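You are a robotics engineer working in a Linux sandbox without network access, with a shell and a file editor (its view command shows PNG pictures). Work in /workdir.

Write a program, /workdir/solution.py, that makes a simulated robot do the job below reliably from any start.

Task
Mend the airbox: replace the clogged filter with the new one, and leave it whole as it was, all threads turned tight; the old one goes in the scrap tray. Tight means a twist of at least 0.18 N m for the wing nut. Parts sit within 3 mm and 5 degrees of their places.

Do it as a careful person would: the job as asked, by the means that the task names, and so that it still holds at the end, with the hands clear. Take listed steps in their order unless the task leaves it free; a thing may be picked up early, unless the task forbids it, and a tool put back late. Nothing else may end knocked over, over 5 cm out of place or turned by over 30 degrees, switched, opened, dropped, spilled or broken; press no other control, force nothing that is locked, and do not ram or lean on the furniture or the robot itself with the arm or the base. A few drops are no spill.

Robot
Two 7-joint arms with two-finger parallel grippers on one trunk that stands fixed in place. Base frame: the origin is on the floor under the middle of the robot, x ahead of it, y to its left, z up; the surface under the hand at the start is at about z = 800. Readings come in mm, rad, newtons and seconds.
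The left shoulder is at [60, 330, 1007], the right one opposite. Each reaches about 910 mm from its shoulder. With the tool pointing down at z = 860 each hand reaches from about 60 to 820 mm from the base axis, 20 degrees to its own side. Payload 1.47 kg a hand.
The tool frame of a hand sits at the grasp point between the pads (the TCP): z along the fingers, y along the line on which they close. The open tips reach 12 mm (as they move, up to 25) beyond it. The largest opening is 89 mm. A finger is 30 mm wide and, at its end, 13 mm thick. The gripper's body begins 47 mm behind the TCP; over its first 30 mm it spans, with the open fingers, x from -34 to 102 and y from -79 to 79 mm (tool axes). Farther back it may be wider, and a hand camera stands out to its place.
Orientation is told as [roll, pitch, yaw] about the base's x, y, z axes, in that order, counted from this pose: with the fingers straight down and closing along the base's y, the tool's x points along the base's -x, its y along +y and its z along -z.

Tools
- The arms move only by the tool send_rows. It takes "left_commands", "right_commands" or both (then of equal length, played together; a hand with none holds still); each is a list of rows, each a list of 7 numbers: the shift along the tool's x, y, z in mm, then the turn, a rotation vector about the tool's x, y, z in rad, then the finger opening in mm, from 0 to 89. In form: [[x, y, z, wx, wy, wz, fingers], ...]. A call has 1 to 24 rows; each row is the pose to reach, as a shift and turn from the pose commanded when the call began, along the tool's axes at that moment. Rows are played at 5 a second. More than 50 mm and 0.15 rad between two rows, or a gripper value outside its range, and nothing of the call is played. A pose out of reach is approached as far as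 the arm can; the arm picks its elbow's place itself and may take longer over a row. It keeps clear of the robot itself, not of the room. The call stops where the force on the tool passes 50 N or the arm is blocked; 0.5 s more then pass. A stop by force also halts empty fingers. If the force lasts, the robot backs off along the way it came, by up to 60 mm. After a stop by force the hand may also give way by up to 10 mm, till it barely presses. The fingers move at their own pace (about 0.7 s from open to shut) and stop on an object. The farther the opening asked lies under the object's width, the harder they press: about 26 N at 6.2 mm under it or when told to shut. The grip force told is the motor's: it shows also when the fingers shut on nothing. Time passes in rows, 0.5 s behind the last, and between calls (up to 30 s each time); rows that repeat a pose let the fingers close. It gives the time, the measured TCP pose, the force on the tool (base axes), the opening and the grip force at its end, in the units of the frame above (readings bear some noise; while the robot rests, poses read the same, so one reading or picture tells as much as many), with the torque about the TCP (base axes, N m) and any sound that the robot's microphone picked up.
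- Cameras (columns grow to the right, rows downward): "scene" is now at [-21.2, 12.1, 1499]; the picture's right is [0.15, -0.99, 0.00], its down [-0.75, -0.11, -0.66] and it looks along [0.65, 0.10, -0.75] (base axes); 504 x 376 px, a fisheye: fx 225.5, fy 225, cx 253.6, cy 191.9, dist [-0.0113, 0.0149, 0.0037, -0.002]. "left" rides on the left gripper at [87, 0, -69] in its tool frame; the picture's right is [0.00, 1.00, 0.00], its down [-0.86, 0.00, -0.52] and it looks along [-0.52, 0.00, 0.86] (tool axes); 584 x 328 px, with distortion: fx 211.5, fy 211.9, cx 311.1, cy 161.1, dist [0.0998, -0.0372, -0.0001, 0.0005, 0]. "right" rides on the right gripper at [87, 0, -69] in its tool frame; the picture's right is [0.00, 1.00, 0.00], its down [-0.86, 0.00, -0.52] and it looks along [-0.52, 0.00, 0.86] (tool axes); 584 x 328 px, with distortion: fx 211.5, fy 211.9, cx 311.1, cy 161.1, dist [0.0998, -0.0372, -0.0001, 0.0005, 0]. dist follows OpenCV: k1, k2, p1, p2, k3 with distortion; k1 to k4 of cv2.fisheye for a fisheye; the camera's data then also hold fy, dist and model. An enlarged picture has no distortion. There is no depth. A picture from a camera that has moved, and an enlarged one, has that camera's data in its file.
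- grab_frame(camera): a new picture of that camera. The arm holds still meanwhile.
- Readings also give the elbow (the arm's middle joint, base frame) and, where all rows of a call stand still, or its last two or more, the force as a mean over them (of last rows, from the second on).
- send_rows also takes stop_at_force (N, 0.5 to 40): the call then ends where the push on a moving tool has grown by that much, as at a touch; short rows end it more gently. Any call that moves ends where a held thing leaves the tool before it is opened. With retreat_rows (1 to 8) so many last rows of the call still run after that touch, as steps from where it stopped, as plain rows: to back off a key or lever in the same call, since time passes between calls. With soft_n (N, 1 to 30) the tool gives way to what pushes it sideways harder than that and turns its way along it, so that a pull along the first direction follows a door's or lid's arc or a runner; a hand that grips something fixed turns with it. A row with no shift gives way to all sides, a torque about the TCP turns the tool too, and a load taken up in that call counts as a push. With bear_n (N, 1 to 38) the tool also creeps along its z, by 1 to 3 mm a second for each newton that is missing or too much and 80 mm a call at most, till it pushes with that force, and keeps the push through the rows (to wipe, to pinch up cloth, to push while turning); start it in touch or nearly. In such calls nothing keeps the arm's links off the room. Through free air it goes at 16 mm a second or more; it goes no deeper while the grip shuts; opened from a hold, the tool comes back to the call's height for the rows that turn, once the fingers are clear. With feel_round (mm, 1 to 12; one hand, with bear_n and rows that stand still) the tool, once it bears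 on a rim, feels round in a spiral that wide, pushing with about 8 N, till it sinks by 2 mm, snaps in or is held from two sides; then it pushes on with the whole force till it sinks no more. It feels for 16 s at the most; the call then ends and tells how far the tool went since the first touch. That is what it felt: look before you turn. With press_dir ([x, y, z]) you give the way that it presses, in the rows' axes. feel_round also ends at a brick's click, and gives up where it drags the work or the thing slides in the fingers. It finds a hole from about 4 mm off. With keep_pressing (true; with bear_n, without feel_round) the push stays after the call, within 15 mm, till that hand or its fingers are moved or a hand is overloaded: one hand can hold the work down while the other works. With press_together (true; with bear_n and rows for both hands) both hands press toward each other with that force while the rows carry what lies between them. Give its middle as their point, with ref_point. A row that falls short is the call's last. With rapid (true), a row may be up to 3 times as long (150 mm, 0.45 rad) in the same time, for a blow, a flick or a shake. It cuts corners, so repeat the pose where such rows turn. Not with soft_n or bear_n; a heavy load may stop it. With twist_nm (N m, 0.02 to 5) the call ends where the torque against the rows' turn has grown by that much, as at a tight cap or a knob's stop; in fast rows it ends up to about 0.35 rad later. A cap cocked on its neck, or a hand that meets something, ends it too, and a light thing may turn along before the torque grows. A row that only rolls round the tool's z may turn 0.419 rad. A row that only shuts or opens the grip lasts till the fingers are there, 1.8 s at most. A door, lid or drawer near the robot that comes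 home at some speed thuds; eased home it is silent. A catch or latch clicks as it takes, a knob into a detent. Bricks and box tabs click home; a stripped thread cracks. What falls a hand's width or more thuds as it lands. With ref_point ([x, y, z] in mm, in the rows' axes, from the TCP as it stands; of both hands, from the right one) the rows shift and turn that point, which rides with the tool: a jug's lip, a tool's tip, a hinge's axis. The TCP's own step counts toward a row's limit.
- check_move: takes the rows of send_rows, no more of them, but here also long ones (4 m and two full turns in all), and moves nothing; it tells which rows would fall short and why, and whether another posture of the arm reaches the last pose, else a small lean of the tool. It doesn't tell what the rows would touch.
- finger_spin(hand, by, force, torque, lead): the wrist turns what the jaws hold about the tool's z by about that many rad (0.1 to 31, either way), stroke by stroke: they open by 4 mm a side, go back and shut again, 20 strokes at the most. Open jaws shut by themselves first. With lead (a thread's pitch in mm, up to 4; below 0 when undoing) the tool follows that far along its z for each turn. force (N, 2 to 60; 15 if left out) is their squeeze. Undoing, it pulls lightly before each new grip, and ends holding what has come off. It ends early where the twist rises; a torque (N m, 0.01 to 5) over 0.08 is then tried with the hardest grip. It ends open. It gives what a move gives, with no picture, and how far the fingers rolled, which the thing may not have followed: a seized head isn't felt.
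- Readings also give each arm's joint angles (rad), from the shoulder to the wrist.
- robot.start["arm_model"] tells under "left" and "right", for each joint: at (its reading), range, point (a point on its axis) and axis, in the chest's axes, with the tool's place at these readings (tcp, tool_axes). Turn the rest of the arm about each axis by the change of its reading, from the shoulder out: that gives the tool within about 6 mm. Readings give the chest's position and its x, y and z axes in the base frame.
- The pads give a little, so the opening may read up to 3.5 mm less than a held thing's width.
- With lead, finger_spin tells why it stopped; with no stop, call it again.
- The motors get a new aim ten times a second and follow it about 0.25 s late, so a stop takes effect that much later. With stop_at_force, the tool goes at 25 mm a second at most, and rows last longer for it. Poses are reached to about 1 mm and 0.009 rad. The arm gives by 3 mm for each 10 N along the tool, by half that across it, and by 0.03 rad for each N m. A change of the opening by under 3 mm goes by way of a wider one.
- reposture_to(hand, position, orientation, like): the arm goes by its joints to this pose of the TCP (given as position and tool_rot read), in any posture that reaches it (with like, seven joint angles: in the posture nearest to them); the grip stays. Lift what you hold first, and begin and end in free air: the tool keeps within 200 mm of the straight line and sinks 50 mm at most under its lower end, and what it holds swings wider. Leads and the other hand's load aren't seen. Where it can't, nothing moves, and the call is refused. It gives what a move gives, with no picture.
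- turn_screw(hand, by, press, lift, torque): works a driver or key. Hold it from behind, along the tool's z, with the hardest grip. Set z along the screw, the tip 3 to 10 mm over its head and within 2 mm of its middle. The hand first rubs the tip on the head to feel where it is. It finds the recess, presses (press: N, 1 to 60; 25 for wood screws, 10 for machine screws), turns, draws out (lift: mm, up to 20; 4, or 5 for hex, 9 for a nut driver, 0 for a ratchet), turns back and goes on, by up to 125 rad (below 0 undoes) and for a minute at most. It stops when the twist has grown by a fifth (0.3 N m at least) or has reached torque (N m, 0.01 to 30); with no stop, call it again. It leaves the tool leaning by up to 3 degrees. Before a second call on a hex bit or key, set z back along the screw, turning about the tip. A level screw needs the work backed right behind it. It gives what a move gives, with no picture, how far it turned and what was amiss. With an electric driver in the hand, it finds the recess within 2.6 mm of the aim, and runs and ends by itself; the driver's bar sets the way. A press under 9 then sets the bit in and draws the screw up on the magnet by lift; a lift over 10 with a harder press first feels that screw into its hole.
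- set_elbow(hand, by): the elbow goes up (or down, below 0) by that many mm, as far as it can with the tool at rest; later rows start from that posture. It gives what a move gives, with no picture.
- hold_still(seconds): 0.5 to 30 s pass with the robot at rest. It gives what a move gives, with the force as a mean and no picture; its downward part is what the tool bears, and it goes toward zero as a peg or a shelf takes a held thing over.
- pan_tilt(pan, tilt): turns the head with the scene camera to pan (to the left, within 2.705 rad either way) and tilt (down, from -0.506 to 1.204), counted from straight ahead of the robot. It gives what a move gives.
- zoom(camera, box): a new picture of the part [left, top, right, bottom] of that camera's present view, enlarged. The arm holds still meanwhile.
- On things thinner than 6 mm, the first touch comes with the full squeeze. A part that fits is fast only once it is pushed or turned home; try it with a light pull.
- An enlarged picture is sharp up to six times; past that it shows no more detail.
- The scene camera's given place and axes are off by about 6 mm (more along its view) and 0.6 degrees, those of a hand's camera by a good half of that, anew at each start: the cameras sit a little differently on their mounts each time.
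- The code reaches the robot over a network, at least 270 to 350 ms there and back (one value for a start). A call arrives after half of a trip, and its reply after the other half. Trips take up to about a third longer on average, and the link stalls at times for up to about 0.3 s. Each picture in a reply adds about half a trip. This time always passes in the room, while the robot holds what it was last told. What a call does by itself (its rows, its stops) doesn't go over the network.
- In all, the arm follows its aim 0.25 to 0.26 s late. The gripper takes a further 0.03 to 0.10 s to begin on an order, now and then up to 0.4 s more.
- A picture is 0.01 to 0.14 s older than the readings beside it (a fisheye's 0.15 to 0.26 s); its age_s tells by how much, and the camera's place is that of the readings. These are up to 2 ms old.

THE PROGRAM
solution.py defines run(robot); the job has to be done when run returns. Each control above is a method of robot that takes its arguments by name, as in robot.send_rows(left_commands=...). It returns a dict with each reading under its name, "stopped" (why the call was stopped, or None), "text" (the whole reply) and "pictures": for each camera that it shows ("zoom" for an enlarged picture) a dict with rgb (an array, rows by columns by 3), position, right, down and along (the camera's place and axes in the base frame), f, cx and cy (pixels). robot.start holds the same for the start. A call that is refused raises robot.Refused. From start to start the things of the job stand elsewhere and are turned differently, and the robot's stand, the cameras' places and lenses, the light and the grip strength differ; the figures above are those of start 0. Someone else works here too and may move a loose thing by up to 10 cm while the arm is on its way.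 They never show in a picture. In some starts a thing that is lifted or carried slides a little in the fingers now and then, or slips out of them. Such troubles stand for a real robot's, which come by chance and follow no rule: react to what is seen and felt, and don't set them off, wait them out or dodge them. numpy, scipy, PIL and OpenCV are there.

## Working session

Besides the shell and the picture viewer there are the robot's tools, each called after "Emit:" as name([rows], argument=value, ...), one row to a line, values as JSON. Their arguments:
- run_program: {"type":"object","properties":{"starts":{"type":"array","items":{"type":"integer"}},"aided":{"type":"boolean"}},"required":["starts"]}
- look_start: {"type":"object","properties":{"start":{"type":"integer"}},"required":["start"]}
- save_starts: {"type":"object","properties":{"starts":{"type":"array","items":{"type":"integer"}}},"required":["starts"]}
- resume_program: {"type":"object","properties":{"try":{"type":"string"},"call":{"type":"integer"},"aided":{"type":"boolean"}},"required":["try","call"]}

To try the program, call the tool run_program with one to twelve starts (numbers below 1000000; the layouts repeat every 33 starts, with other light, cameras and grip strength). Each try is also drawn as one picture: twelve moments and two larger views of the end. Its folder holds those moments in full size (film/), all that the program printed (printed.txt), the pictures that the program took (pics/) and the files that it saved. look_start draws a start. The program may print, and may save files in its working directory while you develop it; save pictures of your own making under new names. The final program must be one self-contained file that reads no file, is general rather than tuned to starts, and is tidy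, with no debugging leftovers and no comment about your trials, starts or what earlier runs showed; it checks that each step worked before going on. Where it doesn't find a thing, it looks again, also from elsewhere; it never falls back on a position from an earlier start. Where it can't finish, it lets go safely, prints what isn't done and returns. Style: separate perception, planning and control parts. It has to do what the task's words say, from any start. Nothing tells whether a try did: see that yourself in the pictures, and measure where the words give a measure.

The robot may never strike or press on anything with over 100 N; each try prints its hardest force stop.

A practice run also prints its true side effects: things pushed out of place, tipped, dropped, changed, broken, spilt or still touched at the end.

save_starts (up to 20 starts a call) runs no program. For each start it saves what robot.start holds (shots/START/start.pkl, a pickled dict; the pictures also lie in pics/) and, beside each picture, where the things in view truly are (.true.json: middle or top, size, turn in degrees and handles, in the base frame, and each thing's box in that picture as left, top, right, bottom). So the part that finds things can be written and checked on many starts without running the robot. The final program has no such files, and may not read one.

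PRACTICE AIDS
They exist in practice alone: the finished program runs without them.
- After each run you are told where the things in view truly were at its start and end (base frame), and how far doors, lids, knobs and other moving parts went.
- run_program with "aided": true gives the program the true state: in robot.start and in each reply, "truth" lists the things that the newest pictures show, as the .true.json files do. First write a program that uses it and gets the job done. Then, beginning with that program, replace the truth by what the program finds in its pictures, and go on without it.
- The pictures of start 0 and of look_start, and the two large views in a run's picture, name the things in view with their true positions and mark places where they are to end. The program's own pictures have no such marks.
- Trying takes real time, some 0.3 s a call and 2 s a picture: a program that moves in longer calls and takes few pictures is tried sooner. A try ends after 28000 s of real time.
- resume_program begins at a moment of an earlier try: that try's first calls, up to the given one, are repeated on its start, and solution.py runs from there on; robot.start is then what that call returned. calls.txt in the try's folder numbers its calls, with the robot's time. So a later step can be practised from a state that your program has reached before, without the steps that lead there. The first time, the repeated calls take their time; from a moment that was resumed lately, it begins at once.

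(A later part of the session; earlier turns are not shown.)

```bash
cd /workdir && cat src/a_geom.py src/b_shapes.py
```

```text
"""Mend the airbox: nut off, cover off, change the filter, cover on, nut tight.

The parts of this file, in order: geometry, shapes, perception, planning, control.
Lengths are in mm, angles in rad. A pose is a 4 x 4 matrix in the robot's base frame.
"""
import itertools
from contextlib import suppress
from dataclasses import dataclass
from functools import cached_property

import cv2
import numpy as np
from scipy.ndimage import map_coordinates, maximum_filter
from scipy.optimize import least_squares
from scipy.spatial.transform import Rotation

# ================================================================ geometry

UP = np.array([0.0, 0.0, 1.0])
FINGERS_DOWN = np.diag([-1.0, 1.0, -1.0])


def pose(position=(0, 0, 0), rotation=np.eye(3)):
    matrix = np.eye(4)
    matrix[:3, :3], matrix[:3, 3] = rotation, position
    return matrix


def turn(vector):
    return Rotation.from_rotvec(np.asarray(vector, float)).as_matrix()


def upright(position, yaw=0.0):
    return pose(position, turn(yaw * UP))


def shifted(frame, shift):
    return pose(shift) @ frame


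def raised(frame, height):
    return shifted(frame, height * UP)


def at_height(frame, z):
    return raised(frame, z - frame[2, 3])


def inverse(frame):
    return pose(-frame[:3, :3].T @ frame[:3, 3], frame[:3, :3].T)


def carry(frame, points):
    return np.asarray(points, float) @ frame[:3, :3].T + frame[:3, 3]


def turn_between(start, end):
    """The rotation vector from one pose to another, in the first one's axes."""
    return Rotation.from_matrix(start[:3, :3].T @ end[:3, :3]).as_rotvec()


def yaw_of(frame):
    return np.arctan2(frame[1, 0], frame[0, 0])


def tilt_of(frame):
    return np.arccos(np.clip(frame[2, 2], -1, 1))


def apart(first, second):
    """The level distance between two poses."""
    return np.linalg.norm(first[:2, 3] - second[:2, 3])


def wrap(angle, period=2 * np.pi):
    return (angle + period / 2) % period - period / 2


def nearest_turn(frame, like):
    """Of a pose and the same one turned by half a turn about its z, the one nearer to another pose."""
    return frame if frame[:3, 0] @ like[:3, 0] >= 0 else frame @ upright((0, 0, 0), np.pi)


def heading(angle):
    return np.stack([np.cos(angle), np.sin(angle), np.zeros_like(angle)], -1)


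def unit(vectors):
    return vectors / (np.linalg.norm(vectors, axis=-1, keepdims=True) + 1e-9)


# ================================================================ shapes

class Solid:
    """An outline in the x-z plane, turned about z or, with a half width, drawn out along y."""

    CELL = 0.25

    def __init__(self, outline, half_width=None, colour=None, frame=np.eye(4), step=3.0):
        self.outline = np.array(outline, float)
        self.half_width, self.colour, self.frame, self.step = half_width, colour, frame, step
        self.corner = self.outline.min(0) - 1
        cells = np.round((self.outline - self.corner) / self.CELL).astype(np.int32)
        self.section = cv2.fillPoly(np.zeros(cells.max(0)[::-1] + 5, np.uint8), [cells], 1)
        self.sides = list(zip(self.outline, np.roll(self.outline, -1, 0)))

    def moved(self, frame):
        return Solid(self.outline, self.half_width, self.colour, frame @ self.frame, self.step)

    def holds(self, points):
        x, y, z = np.moveaxis(carry(inverse(self.frame), points), -1, 0)
        across = np.hypot(x, y) if self.half_width is None else x
        column = np.clip((across - self.corner[0]) / self.CELL + 0.5, 0, self.section.shape[1] - 1)
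        row = np.clip((z - self.corner[1]) / self.CELL + 0.5, 0, self.section.shape[0] - 1)
        inside = self.section[row.astype(int), column.astype(int)] > 0
        return inside if self.half_width is None else inside & (abs(y) < self.half_width)

    def _line(self, start, end):
        start, end = np.array(start), np.array(end)
        count = int(np.linalg.norm(end - start) / self.step)
        share = (np.arange(count)[:, None] + 0.5) / max(count, 1)
        return start + share * (end - start), np.tile(unit(end - start), (count, 1))

    def _ring(self, radius, z):
        angles = np.linspace(0, 2 * np.pi, max(12, int(2 * np.pi * radius / self.step)), endpoint=False)
        return radius * heading(angles) + z * UP, heading(angles + np.pi / 2)

    @cached_property
    def _creases(self):
        lines, w = [], self.half_width
        for (x0, z0), (x1, z1) in self.sides:
            if w is not None:
                lines += [self._line((x0, y, z0), (x1, y, z1)) for y in (-w, w)]
                lines.append(self._line((x0, -w, z0), (x0, w, z0)))
            elif x0 > 0:
                lines.append(self._ring(x0, z0))
        return lines

    def edges(self, eye):
        """Points and directions of the creases, and of the contour as seen from the eye."""
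        eye = carry(inverse(self.frame), eye)
        lines, distance = list(self._creases), np.hypot(*eye[:2])
        for (x0, z0), (x1, z1) in self.sides:
            if self.half_width is None and x0 == x1 and z1 > z0 and distance > x0:
                angles = np.arctan2(eye[1], eye[0]) + np.arccos(x0 / distance) * np.array([-1, 1])
                lines += [self._line(side + z0 * UP, side + z1 * UP) for side in x0 * heading(angles)]
        points, directions = map(np.concatenate, zip(*lines))
        return carry(self.frame, points), directions @ self.frame[:3, :3].T

    @cached_property
    def skin(self):
        """Points spread evenly over the faces."""
        points = []
        for (x0, z0), (x1, z1) in self.sides:
            for x, _, z in self._line((x0, 0, z0), (x1, 0, z1))[0][1::2]:
                if self.half_width is not None:
                    points.append(self._line((x, -self.half_width, z), (x, self.half_width, z))[0][1::2])
                elif x > 0:
                    points.append(self._ring(x, z)[0][::2])
        return carry(self.frame, np.concatenate(points + [np.zeros((0, 3))]))


def block(x, y, z, frame=np.eye(4), **options):
    """A box between two bounds along each axis."""
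    outline = [(x[0], z[0]), (x[1], z[0]), (x[1], z[1]), (x[0], z[1])]
    return Solid(outline, (y[1] - y[0]) / 2, frame=frame @ pose((0, np.mean(y), 0)), **options)


def tube(radius, bore, low, high, **options):
    return Solid([(bore, low), (radius, low), (radius, high), (bore, high)], **options)


@dataclass(eq=False)
class Part:
    """A thing of the job. Its frame lies in the middle of its foot, with z up."""
    name: str
    solids: list
    radius: float
    height: float
    period: float = 0.0         # the turn about z after which it looks the same; 0 when round

    def holds(self, points):
        inside = np.zeros(points.shape[:-1], bool)
        near = (np.hypot(points[..., 0], points[..., 1]) < self.radius + 2) & (points[..., 2] < self.height + 1)
        inside[near] = np.any([solid.holds(points[near]) for solid in self.solids], 0)
        return inside

    def edges(self, eye):
        return map(np.concatenate, zip(*[solid.edges(eye) for solid in self.solids]))

    @cached_property
    def cloud(self):
        return np.concatenate([next(self.edges(UP))] + [solid.skin for solid in self.solids])

    def middle(self, frame):
        return carry(frame, self.height / 2 * UP)

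    def bottom(self, frame):
        return carry(frame, self.cloud)[:, 2].min()

    def skins(self):
        """(colour's name, points of that colour)"""
        return [(name, np.concatenate([solid.skin for solid in self.solids if solid.colour == name]))
                for name in sorted({solid.colour for solid in self.solids} - {None})]


def filter_solids(ends, pleats):
    return [tube(28, 15, 0, 4.2, colour=ends), tube(28, 15, 53.8, 58, colour=ends),
            tube(27.5, 16, 4.2, 53.8, colour=pleats)]


def assembly(name, *pieces):
    """One part made of (part, height of its foot) on a common axis; the first one gives its width."""
    solids = [solid.moved(pose(z * UP)) for part, z in pieces for solid in part.solids]
    return Part(name, solids, pieces[0][0].radius, max(part.height + z for part, z in pieces),
                max(part.period for part, _ in pieces))


HALF_TURN = upright((0, 0, 0), np.pi)
WING = Solid([(7, 1.6), (13.9, 2.9), (18.3, 10.7), (18.3, 18), (12.2, 18), (7, 9.3)], 1.5, step=1.2)
HUB = Solid([(3.9, 0), (7.5, 0), (7.5, 8.5), (7.1, 9), (3.9, 9)], colour="grey", step=1.2)
NUT = Part("wing nut", [HUB, WING, WING.moved(HALF_TURN)], 19, 18, np.pi)
COVER = Part("cover", [Solid([(38.8, 0), (41.8, 0), (41.8, 56.4), (38.4, 60.9), (18.3, 60.9), (18.3, 75.8), (17.1, 77),
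                              (3.9, 77), (3.9, 57.2), (38.8, 57.2)], colour="pale")], 42, 77)
NEW_FILTER = Part("new filter", filter_solids("red", "yellow"), 28, 58)
OLD_FILTER = Part("clogged filter", filter_solids("brown", None), 28, 58)
STUD = Part("stud", [Solid([(0, 40), (2.9, 40), (2.9, 120.3), (1.9, 121.6), (0, 121.6)], step=1.2)], 3, 122)
BASE = Part("airbox", [block((-62, 62), (-50, 50), (0, 8), colour="red", step=4),
                       Solid([(0, 18), (46.2, 18), (46.2, 36.5), (43.5, 36.5), (43.5, 30), (0, 30)], step=4)],
            80, 37, np.pi)
TRAY = Part("scrap tray", [block((-68.5, 68.5), (-59, 59), (0, 4), colour="yellow", step=8)]
            + [block(x, y, (0, 29.5), frame, colour="yellow", step=8) for frame in (np.eye(4), HALF_TURN)
               for x, y in (((69, 75), (-60, 60)), ((-70, 70), (59.5, 65.5)))], 99, 30, np.pi)

FILTER_SEAT, COVER_SEAT, NUT_SEAT = 30.0, 31.0, 108.0       # heights of their feet above the bench
NUT_LOOSE = 114.0                                           # where the nut rests on the thread's start
SEATS = {OLD_FILTER: FILTER_SEAT, NEW_FILTER: FILTER_SEAT, COVER: COVER_SEAT, NUT: NUT_LOOSE}
TRAY_FLOOR = 4.0
OPEN_BOX = assembly("airbox", (BASE, 0), (STUD, 0))
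CLOSED_BOX = assembly("airbox", (BASE, 0), (STUD, 0), (COVER, COVER_SEAT))
BOX_FITTINGS = Part("inlet, bolts and room round the stud",
                    [block((-10, 10), (-72, 72), (0, 32)), tube(9, 0, 0, 122, step=1.2)]
                    + [tube(8, 0, 8, 15, frame=pose((x, y, 0))) for x in (-50, 50) for y in (-38, 38)], 80, 122)


# The ways in which a fallen part may lie on a level face: (tilt, turn about its own axis).
TUMBLES = {NUT: [(np.pi / 2, np.pi / 2 + roll) for roll in (-0.3, 0, 0.3)] + [(2.16, np.pi / 2), (np.pi, 0)],
           COVER: [(np.pi / 2, 0), (2.48, 0), (np.pi, 0)], NEW_FILTER: [(np.pi / 2, 0)], OLD_FILTER: [(np.pi / 2, 0)],
           TRAY: []}


def resting(part, point, tilt=0.0, roll=0.0):
    """The pose of a part that leans toward +x, with its middle over a point and its lowest point at that height."""
    rotation = turn((0, tilt, 0)) @ turn(roll * UP)
    return pose(point - (part.height / 2 * rotation[0, 2], 0, (part.cloud @ rotation[2]).min()), rotation)


def finger_tip(opening):
    """How far the finger tips reach beyond the TCP: they swing on links."""
    return np.sqrt(55 ** 2 - (opening / 2 - 9) ** 2) - 30


def fingers(opening):
    """What of the gripper hides things from its camera, in the tool's frame."""
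    tip, side = finger_tip(opening), opening / 2
    pieces = (((-16, 16), (side, side + 9), (tip - 45, tip + 1)), ((-17, 17), (side + 3, side + 24), (-60, tip - 14)))
    return Part("fingers", [block(*piece, frame) for piece in pieces for frame in (np.eye(4), HALF_TURN)], 75, 26)
```

```bash
cd /workdir && cat src/d_plan.py
```

```text
# ================================================================ planning

@dataclass
class Grip:
    """A way of holding a part."""
    width: float            # of the part between the pads
    opening: float          # of the fingers as they come
    floor: float            # the least height of the finger tips above the part's foot
    depth: float            # how far they reach past the spot that they hold
    tilts: tuple            # the least and the most, of the tool against the part's axis
    most_offset: float      # of that spot from the middle of the pads
    spins: tuple = tuple(np.radians(np.arange(0, 360, 15)))
    shifts: tuple = (0.0,)  # by which the fingers may stand aside, along the pads
    height: float = 0.0     # of that spot on the part's axis, as far as the floor allows
    cost: float = 0.0
    loose: bool = False     # a pinch from above, whichever way the part lies; it only serves to move it as it is

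    def fits(self, opening):
        return opening > 2 if self.loose else abs(opening - self.width + 0.3) < min(3.5, self.width / 2)


ALONG_WINGS, ACROSS_WINGS = (0, np.pi), (-np.pi / 2, np.pi / 2)
BY_HUB = Grip(15, 42, 2, 8, (0, 0.53), 11, ALONG_WINGS)
GRIPS = {NUT: [BY_HUB,
               Grip(15, 24, 2, 8, (0, 0.53), 11, ALONG_WINGS, (0, -9, 9), cost=30),
               Grip(3, 12, 10, 4, (0, 0.71), 22, ALONG_WINGS, (0, -11, 11, -22, 22), cost=120),
               Grip(36.6, 47, 3, 7.5, (0, 0.88), 10, ACROSS_WINGS, (0, -10, 10), cost=90),
               Grip(36.6, 47, -np.inf, 6.3, (1.35, np.pi), 5, ACROSS_WINGS, height=14),
               Grip(6, 47, 1.2, 7, (0, 0.71), 11, shifts=(0, -9, 9), cost=120, loose=True),
               Grip(6, 43, 9.5, 4, (0, 0.71), 13, shifts=(0, -7, 7, -13, 13), cost=240, loose=True)],
         COVER: [Grip(36.6, 62, 63, 7, (0, 0.9), 9),
                 Grip(36.6, 56, 65, 11, (0.9, 1.6), 9, cost=20),
                 Grip(83.6, 89, -np.inf, 9, (1.55, np.pi), 0, height=16, cost=120)]}
GRIPS[NEW_FILTER] = GRIPS[OLD_FILTER] = [Grip(56, 82, 33, 10, (0, 1.05), 6), Grip(56, 70, 33, 11, (1, 1.8), 6, cost=20)]


@dataclass
class Hold:
    part: Part
    grip: Grip
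    tool: np.ndarray        # the tool's pose in the part's frame

    def tool_at(self, frame):
        return frame @ self.tool

    def part_at(self, tool):
        return tool @ inverse(self.tool)

    def tips(self):
        """The corners of the finger tips in the part's frame."""
        tip = finger_tip(self.grip.width)
        return carry(self.tool, [(-15, 0, tip), (15, 0, tip)])


TRAVEL_HEIGHT = 90.0    # above the bench: over every loose thing, wherever it has got to
MOST_STRETCH = 0.978    # of the arm's full length
MOST_LEAN = 1.15        # of the tool from the vertical
MOST_WIND = 2.65        # of the wrist, either way


def tool_rotation(spin, tilt=0.0):
    """Fingers down, turned about the vertical; a positive tilt lifts the camera's side."""
    return turn(spin * UP) @ turn((0, tilt, 0)) @ FINGERS_DOWN


def spin_and_lean(tool):
    """Splits a tool's turn into one about the vertical and a level rotation vector that follows it."""
    whole = Rotation.from_matrix(tool[:3, :3] @ FINGERS_DOWN)
    spin = 2 * np.arctan2(*whole.as_quat()[2:])
    return spin, (whole * Rotation.from_rotvec(-spin * UP)).as_rotvec()


def grasp(part, grip, spin=0.0, tilt=0.0, shift=0.0):
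    rotation = tool_rotation(spin, tilt)
    spot = np.clip(shift - 24 * tilt, -grip.most_offset, grip.most_offset), 0, finger_tip(grip.width) - grip.depth
    hold = Hold(part, grip, pose(grip.height * UP - rotation @ spot, rotation))
    return Hold(part, grip, raised(hold.tool, max(0, grip.floor - hold.tips()[:, 2].min())))


def spins_for(grip, frame):
    """The grip's spins and, for a tilted part, those near them at which the fingers close on a level line."""
    level = np.arctan2(frame[2, 1], frame[2, 0]) + np.array([0, np.pi])
    return [*grip.spins, *(spin for spin in level if np.sin(tilt_of(frame)) > 0.2
                           and abs(wrap(np.array(grip.spins) - spin)).min() < 0.4)]


def hand_cloud(opening):
    """Points on the fingers, knuckles, body, camera and wrist, in the tool's frame."""
    tip, side = finger_tip(opening), opening / 2
    grids = [((-15, -7, 0, 7, 15), (side, side + 6, side + 12), (tip, tip - 20)),
             ((-16, -8, 0, 8, 16), (side + 18, side + 25), (tip - 16, -30)),
             (np.linspace(-20, 20, 5), (60, 70, 80), (-47, -65, -85)),
             (np.linspace(-35, 35, 8), np.linspace(0, 54, 7), (-47,)),
             (np.linspace(-42, 42, 6), np.linspace(0, 54, 4), (-65, -85, -105, -130)),
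             (np.linspace(44, 104, 7), (0, 10, 20), (-47, -75, -105)),
             ((-52, 52), (0, 18, 36), (-160, -190, -220, -250))]
    wrist = [radius * heading(np.linspace(0, np.pi, 13)) + z * UP
             for radius, z in ((80, -195), (120, -210), (135, -247), (120, -285))]
    half = np.concatenate([list(itertools.product(*grid)) for grid in grids] + wrist)
    return np.concatenate([half, half * (1, -1, 1)])


class Reach:
    """What an arm can reach, worked out from the robot's own model of it."""

    def __init__(self, model, chest):
        points, axes = np.array(model["point"]), np.array(model["axis"])
        wrist = np.array(model["tool_axes"]) @ (points[5] - model["tcp"])
        self.shoulder = points[0] + chest
        self.behind, self.aside = -wrist[2], np.hypot(*wrist[:2])
        self.length = np.linalg.norm(points[3] - points[0]) + np.linalg.norm(points[5] - points[3])
        self.first_sense, self.last_sense = np.sign(axes[0, 2]), -np.sign(axes[6] @ model["tool_axes"][2])

    def bearing(self, point):
        return np.arctan2(*(point - self.shoulder)[1::-1])

    def stretch(self, tool):
        """The wrist's distance from the shoulder as a share of the arm's length."""
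        line = tool[:3, 3] - self.behind * tool[:3, 2] - self.shoulder
        along = line @ tool[:3, 2]
        return np.hypot(along, np.sqrt(line @ line - along ** 2) - self.aside) / self.length

    def wind(self, tool):
        """The wrist's turn from its middle, where the camera is on the far side."""
        return wrap(spin_and_lean(tool)[0] - self.bearing(tool[:3, 3]) - np.pi)

    def spin_for(self, point, wind):
        return self.bearing(point) + np.pi + wind

    def allows(self, tool):
        return 0.3 < self.stretch(tool) < MOST_STRETCH and abs(self.wind(tool)) < MOST_WIND

    def posture(self, tool):
        """Rough joint angles with the arm in one upright plane and the elbow up."""
        stretch = self.stretch(tool)
        return [self.first_sense * self.bearing(tool[:3, 3]), 1.8 * stretch - 1.15, 0.0, 2.4 * stretch - 0.5, 0.0,
                1.2, self.last_sense * self.wind(tool)]

    def looking_at(self, point, distance, wind=0.0, tilt=0.0):
        """A pose with the fingers aimed at a point, leaning outward as far as the arm needs."""
        across = heading(self.bearing(point) - np.pi / 2)
        for lean in np.arange(tilt, 1.1, 0.08):
            rotation = turn(lean * across) @ tool_rotation(self.spin_for(point, wind))
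            tool = pose(point - distance * rotation[:, 2], rotation)
            if self.allows(tool):
                return tool
        return None

    def between(self, start, end, count):
        """Poses on the straight line, with the wrist turning the way that stays within its range."""
        leans = [spin_and_lean(tool)[1] for tool in (start, end)]
        spins = [self.spin_for(tool[:3, 3], self.wind(tool)) for tool in (start, end)]
        return [pose(start[:3, 3] + share * (end[:3, 3] - start[:3, 3]),
                     turn(leans[0] + share * (leans[1] - leans[0])) @ tool_rotation(np.interp(share, (0, 1), spins)))
                for share in np.linspace(0, 1, count)]


class Skyline:
    """A map of the heights of what stands on the bench."""

    CELL, HALF = 2.0, 520.0

    def __init__(self, centre, things):
        self.bench, self.corner = centre[2], centre[:2] - self.HALF
        size = int(2 * self.HALF / self.CELL)
        self._grown = {0: np.zeros((size, size), np.float32)}
        for part, frame in things:
            points = carry(frame, part.cloud)
            cells = np.clip((points[:, :2] - self.corner) / self.CELL + 0.5, 1, size - 2).astype(int)
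            np.maximum.at(self._grown[0], (cells[:, 1], cells[:, 0]), points[:, 2] - self.bench)

    def headroom(self, points, gap):
        """How far the points are above everything that stands within `gap` of them."""
        if gap not in self._grown:
            width = 2 * int(gap / self.CELL) + 1
            self._grown[gap] = cv2.dilate(self._grown[0], cv2.getStructuringElement(cv2.MORPH_ELLIPSE, (width, width)))
        tops = self.bench + sample(self._grown[gap], (points[:, :2] - self.corner) / self.CELL)
        return np.min(points[:, 2] - tops)


@dataclass
class Place:
    frame: np.ndarray
    cost: float = 0.0
    turn_cost: float = 8.0      # for each rad by which the part is turned from that pose
    tilt: float = 0.0           # at which the part is let go there


# The kinds of goal. Each gives the places for a part that is now at `frame`.

def parking(planner, part, frame):
    """A fallen part may be let go a little aslant: it tips upright by itself."""
    spots = planner.free_spots(part, yaw_of(frame))
    return spots + (planner.tilted(spots, 0.3) + planner.tilted(spots, 0.55) if tilt_of(frame) > 0.2 else [])


def on_its_side(planner, part, frame):
    """For a part that can't be stood up in one move: on its side or as it lies, where there is room."""
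    spots = planner.free_spots(part, 0.0) if tilt_of(frame) > 0.9 else []
    return planner.tilted(spots, np.pi / 2) + (planner.tilted(spots, tilt_of(frame)) if tilt_of(frame) > 1.65 else [])


def in_the_tray(planner, part, frame):
    spots = [Place(upright(carry(planner.bench.places[TRAY], (x, y, TRAY_FLOOR)), yaw_of(frame)), 1.5 * np.hypot(x, y))
             for x, y in ((0, 0), (20, 0), (-20, 0), (0, 12), (0, -12))]
    return spots + (planner.tilted(spots[:1], np.pi / 2) if tilt_of(frame) > 0.9 else [])


def on_the_stud(planner, part, frame):
    if part is COVER:
        return [Place(planner.bench.seat(COVER_SEAT), turn_cost=300)]
    return [Place(planner.bench.seat(SEATS[part], yaw_of(frame)))]


def cheapest_first(options):
    return sorted((option for option in options if option[0] < np.inf), key=lambda option: option[0])


class Planner:
    """Chooses grasps, places and routes for one arm, among the things as last seen."""

    def __init__(self, reach, bench):
        self.reach, self.bench = reach, bench

    def skyline(self, without=None):
        things = self.bench.things(without) + [(BOX_FITTINGS, self.bench.box)]
        return Skyline(self.bench.box[:3, 3], things)

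    def route(self, start, end, cloud, skyline):
        """Up, over everything on the way, to above the end."""
        count = 2 + int(max(apart(start, end) / 12, abs(self.reach.wind(end) - self.reach.wind(start)) / 0.12))
        line = self.reach.between(start, end, count)
        heights = []
        for tool in line:
            points = carry(tool, cloud)
            lift = max(17 - skyline.headroom(points, 14), skyline.bench + TRAVEL_HEIGHT - points[:, 2].min(), 0)
            heights.append(tool[2, 3] + lift)
        heights = np.minimum(np.maximum.accumulate(heights), np.maximum.accumulate(heights[::-1])[::-1])
        return [at_height(tool, z) for tool, z in zip(line, heights)]

    def hand_cost(self, tool, cloud, skyline):
        """How awkward a pose of the hand is; infinite where it won't do."""
        if -tool[2, 2] < np.cos(MOST_LEAN):
            return np.inf
        points = carry(tool, cloud)
        stretch = self.reach.stretch(raised(tool, max(0, skyline.bench + TRAVEL_HEIGHT - points[:, 2].min())))
        if stretch > MOST_STRETCH or skyline.headroom(points, 2) < 0 or not self.reach.allows(tool):
            return np.inf
        low = points[points[:, 2] < skyline.bench + 170]
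        straying = np.linalg.norm(low[:, :2] - self.bench.box[:2, 3], axis=1).max(initial=0)
        aslant = np.linalg.norm(tool[:2, 2]) - tool[:3, 2] @ heading(self.reach.bearing(tool[:3, 3]))
        return (sum(cost for gap, cost in ((4, 80), (10, 40), (22, 15)) if skyline.headroom(points, gap) < 0)
                + 0.6 * max(0, straying - 250) + 500 * max(0, stretch - 0.94) + 4 * abs(self.reach.wind(tool))
                + 60 * aslant)

    def grasps(self, part, frame, skyline):
        """(cost, hold) for each way of gripping the part where it is, the best first."""
        options, ground = [], upright((*part.middle(frame)[:2], part.bottom(frame)))
        for grip in GRIPS[part]:
            cloud, (least, most), base = hand_cloud(grip.opening), grip.tilts, ground if grip.loose else frame
            if least and tilt_of(frame) < 0.5:
                continue
            tilts = [tilt for tilt in np.radians(np.arange(-170, 181, 10)) if least <= abs(tilt) <= most]
            for spin, tilt, shift in itertools.product(spins_for(grip, base), tilts, grip.shifts):
                hold = grasp(part, grip, spin, tilt, shift)
                lift = max(0, ground[2, 3] + 1.2 - carry(base, hold.tips())[:, 2].min())
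                tool = raised(hold.tool_at(base), lift)
                if shift * tilt <= 0 and lift < 5.5 and abs(tool[2, 1]) < 0.36:
                    cost = 50 * abs(tilt) / most + 10 * (tilt < 0) + abs(shift) + 25 * lift + 100 * abs(tool[2, 1])
                    cost += grip.cost + self.hand_cost(tool, cloud, skyline)
                    options.append((cost, Hold(part, grip, inverse(frame) @ tool)))
        return cheapest_first(options)

    def placings(self, hold, now, places, skyline):
        """(cost, the part's pose) for each place and turn at which it can be let go, the best first."""
        options, cloud = [], hand_cloud(hold.grip.opening)
        x, y, _ = 0.1 * hold.tool[:3, 2] - now[2, :3]       # the side that is down stays down
        for place in places:
            if hold.grip.loose and (abs(place.tilt - tilt_of(now)) > 0.1 or self.bench.on_stud(place.frame)):
                continue
            lie, period = np.eye(4), hold.part.period or 2 * np.pi
            if place.tilt:
                lie, period = resting(hold.part, np.zeros(3), place.tilt, -np.arctan2(y, x)), 2 * np.pi
            for angle in np.radians(np.arange(-150, 181, 30)):
                frame = place.frame @ upright((0, 0, 0), angle) @ lie
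                cost = place.cost + place.turn_cost * abs(wrap(angle, period))
                options.append((cost + self.hand_cost(hold.tool_at(frame), cloud, skyline), frame))
        return cheapest_first(options)

    def tilted(self, places, tilt):
        """The same places for a tilted part. On its side, it points to where the hand's camera will have room."""
        result = []
        for place in places:
            point = place.frame[:3, 3]
            outward, away = self.reach.bearing(point), np.arctan2(*(point - self.bench.box[:3, 3])[1::-1])
            yaw = outward + np.clip(wrap(away - outward), -1.9, 1.9) * (tilt > 1)
            result.append(Place(upright(point, yaw), place.cost + 200 * tilt, 50, tilt))
        return result

    def carry_route(self, start, hold, goal, skyline):
        """The tool's route with the part in hand, or None where it leaves the arm's reach."""
        cloud = np.concatenate([hand_cloud(hold.grip.width), carry(inverse(hold.tool), hold.part.cloud[::2])])
        route = self.route(start, hold.tool_at(goal), cloud, skyline)
        return route if all(self.reach.stretch(tool) < MOST_STRETCH + 0.008 for tool in route) else None

    def choose_grasp(self, part, frame, places):
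        """The hold that suits both taking the part and putting it down, or None."""
        skyline = self.skyline(without=part)
        best_cost, best = np.inf, None
        for grasp_cost, hold in self.grasps(part, frame, skyline)[:60]:
            if grasp_cost + min((place.cost for place in places), default=np.inf) >= best_cost:
                break
            for cost, goal in self.placings(hold, frame, places, skyline)[:3]:
                if grasp_cost + cost < best_cost and self.carry_route(hold.tool_at(frame), hold, goal, skyline):
                    best_cost, best = grasp_cost + cost, hold
        return best

    def plan_grasp(self, part, goals):
        """The part's pose and the hold to take it with, or None. A lying filter can be taken by either end."""
        frame = self.bench.at_rest(part, self.bench.places[part])
        frames = [frame]
        if part in (NEW_FILTER, OLD_FILTER) and tilt_of(frame) > 1:
            frames = sorted([frame, frame @ pose(part.height * UP, FINGERS_DOWN)], key=tilt_of)
        for frame in frames:
            hold = self.choose_grasp(part, frame, goals(self, part, frame))
            if hold:
                return frame, hold
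        return None

    def choose_place(self, tool, hold, goals):
        """The part's pose at the best of the places, and the route to above it."""
        skyline, now = self.skyline(without=hold.part), hold.part_at(tool)
        for _, goal in self.placings(hold, now, goals(self, hold.part, now), skyline):
            route = self.carry_route(tool, hold, goal, skyline)
            if route:
                return goal, route
        return None, None

    def stands_free(self, part, frame):
        """Whether a part stands upright on the bench with room round it."""
        return (tilt_of(frame) < 0.2 and frame[2, 3] < self.bench.height + 3 and apart(frame, self.bench.box) > 98
                and not self.bench.in_tray(part, frame)
                and self.skyline(without=part).headroom(carry(raised(frame, 5), part.cloud), 6) > 0)

    def free_spots(self, part, yaw):
        """Bare places on the bench near the airbox and far from the bench's edge, spread round it."""
        bench, skyline, spots = self.bench, self.skyline(without=part), []
        neighbours = [(other, place) for other, place in bench.places.items()
                      if other not in (part, TRAY) and not bench.on_stud(place)]
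        if part is NUT and bench.on_stud(bench.places[COVER]):
            neighbours += [(COVER, spot.frame) for spot in self.free_spots(COVER, 0.0)[:1]]
        for distance, angle in itertools.product(np.arange(105, 200, 10), np.radians(np.arange(0, 360, 10))):
            offset = distance * heading(angle)
            point = bench.box[:3, 3] + offset
            # With its wings toward the shoulder, the nut can be taken with the hand leaning outward.
            frame = upright(point, self.reach.bearing(point) if part is NUT else yaw)
            points = carry(raised(frame, 1), part.cloud * (1, 1, 0))
            rim = bench.rim(point) - part.radius
            if rim < 30 or skyline.headroom(points, 14) < 0 or any(apart(frame, bad) < 50 for bad in bench.bad_spots):
                continue
            way = [shifted(frame, -share * offset) for share in (0, 0.2, 0.4)]
            crowding = sum(max(0, other.radius + part.radius + 55 - min(apart(on, place) for on in way))
                           for other, place in neighbours)
            stretch = self.reach.stretch(pose(point + (TRAVEL_HEIGHT + part.height) * UP, FINGERS_DOWN))
            cost = (0.35 * distance + 0.03 * part.radius * max(0, 75 + 1.7 * part.radius - rim) + 1.5 * crowding
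                    + sum(18 for gap in (22, 32, 44) if skyline.headroom(points, gap) < 0)
                    + 100 * clutter(bench.views, point, part.radius + 15)
                    + 400 * max(0, stretch - 0.94) + 100 * max(0, stretch - 0.8))
            spots.append((cost, Place(frame, cost, 40 if part is NUT else 300)))
        chosen = []
        for _, spot in cheapest_first(spots):
            if all(apart(spot.frame, other.frame) > 35 for other in chosen):
                chosen.append(spot)
        return chosen[:8]
```

```bash
cd /workdir && sed -n 1,420p src/e_control.py
```

```text
# ================================================================ control

BENCH_HEIGHT = 800.0
PITCH = 1.0             # of the stud's thread
TIGHT = 0.38            # N m: twice what the job asks, for the wrist's reading is noisy
HOVER = 35.0            # how far above its grip the hand is clear of a part
SURE = 0.4              # the likeness from which a part counts as seen
FIRST_TOUCH = {NEW_FILTER: 42.0, COVER: 65.0, NUT: 122.0}   # a part's height where it may miss and meet something
THREADED = {NEW_FILTER: 33.0, COVER: 54.0, NUT: 116.5}      # and the height that it gets to only on the stud


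class Trouble(Exception):
    """The job can't go on."""


class Astray(Trouble):
    """A part isn't where it was expected: look for it and try again."""


class OutOfReach(Trouble):
    """The working arm has no way to take a part where it has to go."""


class Stuck(Trouble):
    """A part doesn't come off the stud."""


class Bench:
    """What is known of the bench and the things on it."""

    def __init__(self):
        self.box = None
        self.places = {}
        self.edges, self.views, self.bad_spots = [], [], []

    @property
    def height(self):
        return self.box[2, 3]

    def things(self, without=None):
        return [(OPEN_BOX, self.box)] + [(part, frame) for part, frame in self.places.items() if part is not without]

    def seat(self, height, yaw=0.0):
        return upright(self.box[:3, 3] + height * UP, yaw)

    def rim(self, point):
        """How far a point is from the bench's nearest edge."""
        return min(distance - (point - self.box[:3, 3]) @ outward for outward, distance in self.edges)

    def grid(self):
        """Points spread over the bench round the airbox."""
        points = [self.box[:3, 3] + distance * heading(angle) for distance, count in ((0, 1), (170, 6), (330, 12))
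                  for angle in np.linspace(0, 2 * np.pi, count, endpoint=False)]
        return [point for point in points if self.rim(point) > -40]

    def on_stud(self, frame):
        return np.linalg.norm(carry(inverse(frame), self.box[:3, 3] + 90 * UP)[:2]) < 14 and tilt_of(frame) < 0.6

    def move_box(self, box):
        """Notes a better estimate of the airbox's pose; what is on its stud goes along."""
        shift = box[:3, 3] - self.box[:3, 3]
        self.places = {part: shifted(frame, shift * self.on_stud(frame)) for part, frame in self.places.items()}
        self.box = box

    def airbox(self):
        """The airbox's shape with what sits in it now."""
        for part in (COVER, NEW_FILTER, OLD_FILTER):
            if part in self.places and self.on_stud(self.places[part]):
                return assembly("airbox", (OPEN_BOX, 0), (part, SEATS[part]))
        return OPEN_BOX

    def in_tray(self, part, frame):
        x, y, z = carry(inverse(self.places[TRAY]), part.middle(frame))
        return abs(x) < 66 and abs(y) < 56 and z < TRAY_FLOOR + 5 + max(part.height / 2, part.radius)

    def seated(self, part, frame):
        return (apart(frame, self.box) < 3 and frame[2, 3] < self.height + SEATS[part] + 3
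                and tilt_of(frame) < (0.2 if part is NUT else 0.045))

    def at_rest(self, part, frame):
        """A measured pose, made exactly upright and put on the bench or the tray's floor where it nearly is so."""
        if tilt_of(frame) < 0.07:
            frame = upright(frame[:3, 3], yaw_of(frame))
        gap = part.bottom(frame) - self.height - TRAY_FLOOR * (part is not TRAY and self.in_tray(part, frame))
        return raised(frame, -gap) if gap < (3 if apart(frame, self.box) < 75 + part.radius else 9) else frame


class Arm:
    """One arm with its gripper and camera. It keeps track of the pose that it last asked for."""

    def __init__(self, robot, side):
        self.robot, self.side = robot, side
        self.reach = Reach(robot.start["arm_model"][side], np.array(robot.start["chest position"]))
        self.read(robot.start)
        self.aim, self.grip = self.measured, min(self.opening, 89.0)
        self.hold = None        # of the part that the fingers carry
        self.picture = robot.start["pictures"][side]
        self.mount = inverse(self.measured) @ View.given_frame(self.picture)
        self.calibrated = False

    def read(self, reply):
        rotation = Rotation.from_euler("xyz", reply[f"{self.side}_tool_rot"]).as_matrix() @ FINGERS_DOWN
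        self.measured = pose(reply[f"{self.side}_position"], rotation)
        self.opening, self.joints = reply[f"{self.side}_opening"], reply[f"{self.side}_joint angles"]
        self.force, self.torque = (np.array(reply[f"{self.side}_{name}"]) for name in ("wrist_force", "torque"))

    def send(self, rows, **options):
        """Plays rows; tells whether they were played to the end."""
        rows = [[float(value) for value in row] for row in rows]
        reply = self.robot.send_rows(**{f"{self.side}_commands": rows}, **options)
        self.read(reply)
        self.grip = rows[-1][6]
        self.aim = self.aim @ pose(rows[-1][:3], turn(rows[-1][3:6]))
        whole = not reply["stopped"] and "out of reach" not in reply["text"]
        if not whole or "bear_n" in options:
            self.aim = self.measured
        return whole

    def follow(self, goals, pace=36.0, grip=None, **options):
        """Moves through poses on straight lines, by `pace` mm a row at most; tells whether it got there."""
        grip = self.grip if grip is None else grip
        corners = [self.aim, *goals]
        legs = list(zip(corners, corners[1:]))
        lengths = [max(np.linalg.norm(end[:3, 3] - start[:3, 3]) / pace,
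                       np.linalg.norm(turn_between(start, end)) / 0.125, 1e-6) for start, end in legs]
        marks = np.concatenate([[0], np.cumsum(lengths)])
        stations = []
        for mark in np.linspace(0, marks[-1], int(np.ceil(marks[-1])) + 1)[1:]:
            index = min(np.searchsorted(marks, mark), len(legs)) - 1
            (start, end), share = legs[index], (mark - marks[index]) / lengths[index]
            stations.append(pose(start[:3, 3] + share * (end[:3, 3] - start[:3, 3]),
                                 start[:3, :3] @ turn(share * turn_between(start, end))))
        for first in range(0, len(stations), 24):
            rows = [[*carry(inverse(self.aim), station[:3, 3]), *turn_between(self.aim, station), grip]
                    for station in stations[first:first + 24]]
            if not self.send(rows, **options):
                return False
        return True

    def set_grip(self, opening):
        self.send([[0, 0, 0, 0, 0, 0, opening]] * 2)

    def reposture(self, tool, like):
        angles = Rotation.from_matrix(tool[:3, :3] @ FINGERS_DOWN).as_euler("xyz")
        reply = self.robot.reposture_to(hand=self.side, position=tool[:3, 3].tolist(), orientation=angles.tolist(),
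                                        like=[float(angle) for angle in like])
        self.read(reply)
        self.aim = self.measured if reply["stopped"] else tool

    def settle(self, tool):
        """A small move to an exact pose. It also rids the tracked pose of what stops have left in it."""
        try:
            self.reposture(tool, self.joints)
        except self.robot.Refused:
            self.follow([tool])

    def unfold_at(self, point, wind):
        """Goes by the joints to a pose high above the bench, in a posture that leaves every joint room."""
        tool = pose(point, tool_rotation(self.reach.spin_for(point, wind)))
        try:
            self.reposture(tool, self.reach.posture(tool))
        except self.robot.Refused:
            self.follow([at_height(self.aim, max(point[2], self.aim[2, 3]))])
            self.follow(self.reach.between(self.aim, tool, 12))

    def stand_aside(self):
        point = self.reach.shoulder + (250, 200 * np.sign(self.reach.shoulder[1]), 190)
        self.unfold_at(point, np.clip(self.reach.wind(self.aim), -2, 2))

    def view_of(self, picture, tool):
        return View(picture, tool @ self.mount, [(fingers(self.opening), tool)])

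    def overview(self):
        return self.view_of(self.robot.grab_frame(camera=self.side)["pictures"][self.side], self.aim)

    def close_up(self, point, radius):
        """An enlarged picture of the ball round a point."""
        wide = self.view_of(self.picture, self.aim)
        half = np.clip(1.1 * radius * wide.pixels_per_mm(point), 40, (wide.size - 2) / 2)
        middle = np.clip(wide.project(point), half, wide.size - 1 - half)
        box = [int(value) for value in (*(middle - half), *(middle + half))]
        return self.view_of(self.robot.zoom(camera=self.side, box=box)["pictures"]["zoom"], self.aim)


class Lookout:
    """Finds things with the cameras, moving the head and the working arm to see them."""

    def __init__(self, robot, bench):
        self.robot, self.bench = robot, bench

    def first_views(self, arms):
        """Sets of views of the bench: those of the start, then the head's with the arms out of the way."""
        yield [View(self.robot.start["pictures"]["scene"])] + [arm.view_of(arm.picture, arm.aim) for arm in arms]
        for arm in arms:
            arm.stand_aside()
        for pan in (0.2, -0.5, 0.9):
            self.robot.pan_tilt(pan=pan, tilt=0.85)
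            yield [View(self.robot.grab_frame(camera="scene")["pictures"]["scene"])] + [arm.overview() for arm in arms]

    def find_all(self, arms):
        """The rough places of the airbox, the new filter and the tray."""
        bench = self.bench
        for views in self.first_views(arms):
            if bench.box is None:
                bench.box = self.best_of(views, CLOSED_BOX, upright((550, 100, BENCH_HEIGHT)), 480)
            for part in (NEW_FILTER, TRAY):
                if bench.box is not None and part not in bench.places:
                    frame = self.best_of(views, part, bench.seat(0), 360)
                    if frame is not None:
                        bench.places[part] = frame
            if len(bench.places) == 2:
                return
        raise Trouble("can't see the airbox, the new filter and the tray")

    @staticmethod
    def best_of(views, part, rest, reach):
        sighting = agreed([one for view in views for one in search(view, part, rest, reach) if one.score > 0.28])
        return sighting.frame if sighting and sighting.score > 0.7 else None

    def measure(self, arm, part, guess, reach=12.0, slack=(5, 5, 1, 0.004, 0.004)):
        """Looks closely at a part near a pose. Gives its pose, or None where it isn't there."""
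        others = self.bench.things(without=part)
        if arm.hold:
            others.append((arm.hold.part, arm.hold.part_at(arm.aim)))
        view = arm.close_up(part.middle(guess), np.hypot(part.radius, part.height / 2) + reach)
        slack = (*slack, 0.2 * bool(part.period or tilt_of(guess) > 0.1))
        starts = [guess] + [one.frame for one in search(view, part, guess, reach, others, count=2)
                            if one.frame[:3, 2] @ guess[:3, 2] > 0.8]
        frames = [refine([view], part, start, slack, others, reach=2.0) for start in starts]
        scores = np.array([likeness(view, part, frame, others)[0] for frame in frames])
        best = np.argmax(scores + 0.04 * (np.arange(len(scores)) == 0))
        return frames[best] if scores[best] > SURE else None

    @staticmethod
    def in_hand(arm):
        """The hold as it is now; unchanged where the part doesn't show between the fingers."""
        hold, part = arm.hold, arm.hold.part
        if hold.grip.loose:
            return hold
        view = arm.close_up(part.middle(hold.part_at(arm.aim)), part.radius + part.height / 4 + 10)
        sighting = search_in_hand(arm.view_of(view.picture, np.eye(4)), part, inverse(hold.tool))
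        return Hold(part, hold.grip, inverse(sighting.frame)) if sighting.score > 0.25 else hold

    def spot(self, arm, part, near, reach):
        """Seeks a part round a point of the bench, from where the hand is. Gives its likeliest poses."""
        bench, others = self.bench, self.bench.things(without=part)
        view = arm.close_up(near + 30 * UP, reach + part.radius)
        found = search(view, part, upright(near), reach, others)
        if part in SEATS:
            found += search(view, part, bench.seat(SEATS[part]), 8, others, count=1)
        if tilt_of(bench.places[part]) > 1:
            found += search(view, part, bench.places[part], 20, others, count=1)
        twins = [frame for other, frame in others if {part, other} == {NEW_FILTER, OLD_FILTER}]

        def likeliest(sightings, least):
            return [one.frame for one in sorted(sightings, key=lambda one: -one.score)
                    if one.score > least and all(apart(one.frame, twin) > 30 for twin in twins)][:2]

        clear = likeliest(found, 0.55)
        yield from clear[:1]
        yield from likeliest(found + search_fallen(view, part, near, reach, bench.box, others), 0.33)


class Mechanic:
    """Does the steps of the job with one arm at a time, and checks each by sight and feel."""

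    def __init__(self, robot):
        self.arms = [Arm(robot, side) for side in ("left", "right")]
        self.bench = Bench()
        self.lookout = Lookout(robot, self.bench)
        self.arm = self.planner = None

    # ---- getting about

    def caution(self, route):
        """Far from the airbox there may be tall things that aren't on the map: the hand goes there by feel."""
        bench = self.bench
        far = any(apart(tool, bench.box) > 290 and tool[2, 3] < bench.height + 190 for tool in route)
        return {"stop_at_force": 10} if far else {}

    def travel(self, tool, grip):
        """Takes the empty hand over everything to above a pose."""
        arm = self.arm
        route = self.planner.route(arm.aim, tool, hand_cloud(max(grip, arm.opening)), self.planner.skyline())
        if not (arm.follow(route[:1]) and arm.follow(route, grip=grip, **self.caution(route))):
            self.unfold_toward(tool[:3, 3], arm.reach.wind(tool))
            if not arm.follow([raised(route[-1], 30), route[-1]], grip=grip, **self.caution(route[-1:])):
                raise OutOfReach("the arm can't get to where it has to work")

    def unfold_toward(self, point, wind):
        reach = self.arm.reach
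        start = reach.shoulder + 420 * heading(reach.bearing(point))
        self.arm.unfold_at(np.array([*start[:2], self.bench.height + 320]), wind)

    def look_from(self, point, distance, wind=0.0, tilt=0.0):
        """Aims the hand at a point; tells whether the arm could."""
        tool = self.arm.reach.looking_at(point, distance, wind, tilt)
        if tool is None:
            return False
        try:
            self.travel(tool, 89)
        except OutOfReach:
            return False
        return True

    def lower(self, tool, force=4.0, gently=10.0):
        """Goes down to a pose, slowly over its last part. Tells whether it met something first."""
        arm = self.arm
        if arm.aim[2, 3] > tool[2, 3] + gently + 1:
            if not arm.follow([raised(tool, gently)], pace=5, stop_at_force=force + 2):
                return True
        return not arm.follow([tool], pace=2, stop_at_force=force)

    def withdraw(self):
        self.look_from(self.bench.box[:3, 3], 300, tilt=0.4)

    # ---- finding things

    def get_ready(self):
        """Finds the things and chooses the arm that reaches them best."""
        bench = self.bench
        self.lookout.find_all(self.arms)
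        bench.places.update({part: bench.seat(SEATS[part]) for part in (COVER, OLD_FILTER)})

        def strain(arm):
            distances = [np.linalg.norm((frame[:3, 3] - arm.reach.shoulder)[:2])
                         for frame in (bench.box, bench.places[NEW_FILTER], bench.places[TRAY])]
            return max(np.array(distances) / (660, 830, 790))

        self.work_with(min(self.arms, key=strain))
        if not self.arm.calibrated:
            raise Trouble("can't make out the airbox from close by")
        for part in (NEW_FILTER, TRAY):
            self.find(part)
        bench.places[NUT] = bench.seat(NUT_SEAT)

    def work_with(self, arm):
        if self.arm:
            self.withdraw()
        self.arm, self.planner = arm, Planner(arm.reach, self.bench)
        self.idle_arm().stand_aside()
        self.unfold_toward(self.bench.box[:3, 3], np.copysign(2.2, arm.reach.wind(arm.aim)))
        for _ in range(2):
            if not arm.calibrated:
                self.survey()

    def idle_arm(self):
        return next(arm for arm in self.arms if arm is not self.arm)

    def survey(self):
        """Looks at the airbox from all round: that shows the camera's mount, the stud and the bench's edges."""
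        arm, bench, airbox = self.arm, self.bench, self.bench.airbox()
        side = np.sign(arm.reach.wind(arm.aim))
        tools, seen, pictures = [], [], []
        for wind, distance, tilt in ((2.4, 130, 0), (2.4, 65, 0), (1.2, 65, 0), (0, 65, 0), (0, 90, 0.45),
                                     (0, 130, 0), (-1.2, 65, 0), (-2.4, 65, 0), (-2.4, 130, 0)):
            if not tools:
                distance = 130
            if not self.look_from(carry(bench.box, 110 * UP), distance, side * wind, tilt):
                continue
            pictures.append((arm.overview().picture, arm.aim))
            view = arm.close_up(carry(bench.box, 65 * UP), 75 if tools else 130)
            guess = bench.box if tools else next((one.frame for one in search(view, airbox, bench.box, 55)), bench.box)
            frame = refine([view], airbox, nearest_turn(guess, bench.box), (8, 8, 8, 0.02, 0.02, 0.1), reach=4)
            if likeness(view, airbox, frame)[0] > SURE:
                tools.append(arm.aim)
                seen.append(inverse(view.frame) @ frame)
                mount, box = calibrate(arm.mount, tools, seen, frame, BENCH_HEIGHT)
                bench.move_box(box)
        if len(tools) >= 4:
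            arm.mount, arm.calibrated = mount, True
            bench.views += [arm.view_of(picture, tool) for picture, tool in pictures]
            bench.edges = bench_edges(bench.views, bench.box[:3, 3])

    def find(self, part):
        """Looks for a part near where it was last known, then from other sides and farther round."""
        bench, arm = self.bench, self.arm
        centre = np.array([*part.middle(bench.places[part])[:2], bench.height])
        around = sorted(bench.grid(), key=lambda point: np.linalg.norm(point - centre))
        for near, wind in [(centre, 0), (centre, 1.9), (centre, -1.9)] + [(point, 0) for point in around]:
            if not self.look_from(near, 215, wind):
                continue
            for guess in self.lookout.spot(arm, part, near, 125):
                middle = part.middle(guess)
                views = [arm.close_up(middle, np.hypot(part.radius, part.height / 2) + 15) for side in (-0.6, 0.6)
                         if self.look_from(middle, 100 + part.radius, wind + side)]
                sighting = views and pin_down(views, part, guess, bench.things(without=part))
                if sighting and sighting.score > SURE:
                    bench.places[part] = bench.at_rest(part, sighting.frame)
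                    return
        raise Trouble(f"can't find the {part.name}")

    def find_loose_things(self):
        for part, frame in list(self.bench.places.items()):
            if not self.bench.on_stud(frame):
                self.find(part)

    def confirm(self, part, **options):
        """Measures a part where it should be."""
        guess = self.bench.places[part]
        frame = self.lookout.measure(self.arm, part, guess, **options)
        if frame is None:
            raise Astray(f"the {part.name} isn't where it was")
        self.bench.places[part] = nearest_turn(frame, guess) if part.period else frame
        return self.bench.places[part]

    # ---- moving things

    def bring(self, part, goals, arrived):
        """Takes a part to one of the places, again and again till it is seen to have arrived."""
        for _ in range(14):
            if arrived(self.bench.places[part]):
                return
            try:
                self.move(part, goals)
            except (Astray, Stuck) as trouble:
                if part is NUT and isinstance(trouble, Stuck):
                    raise
                self.find(part)
        raise Trouble(f"the {part.name} doesn't get to its place")
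```

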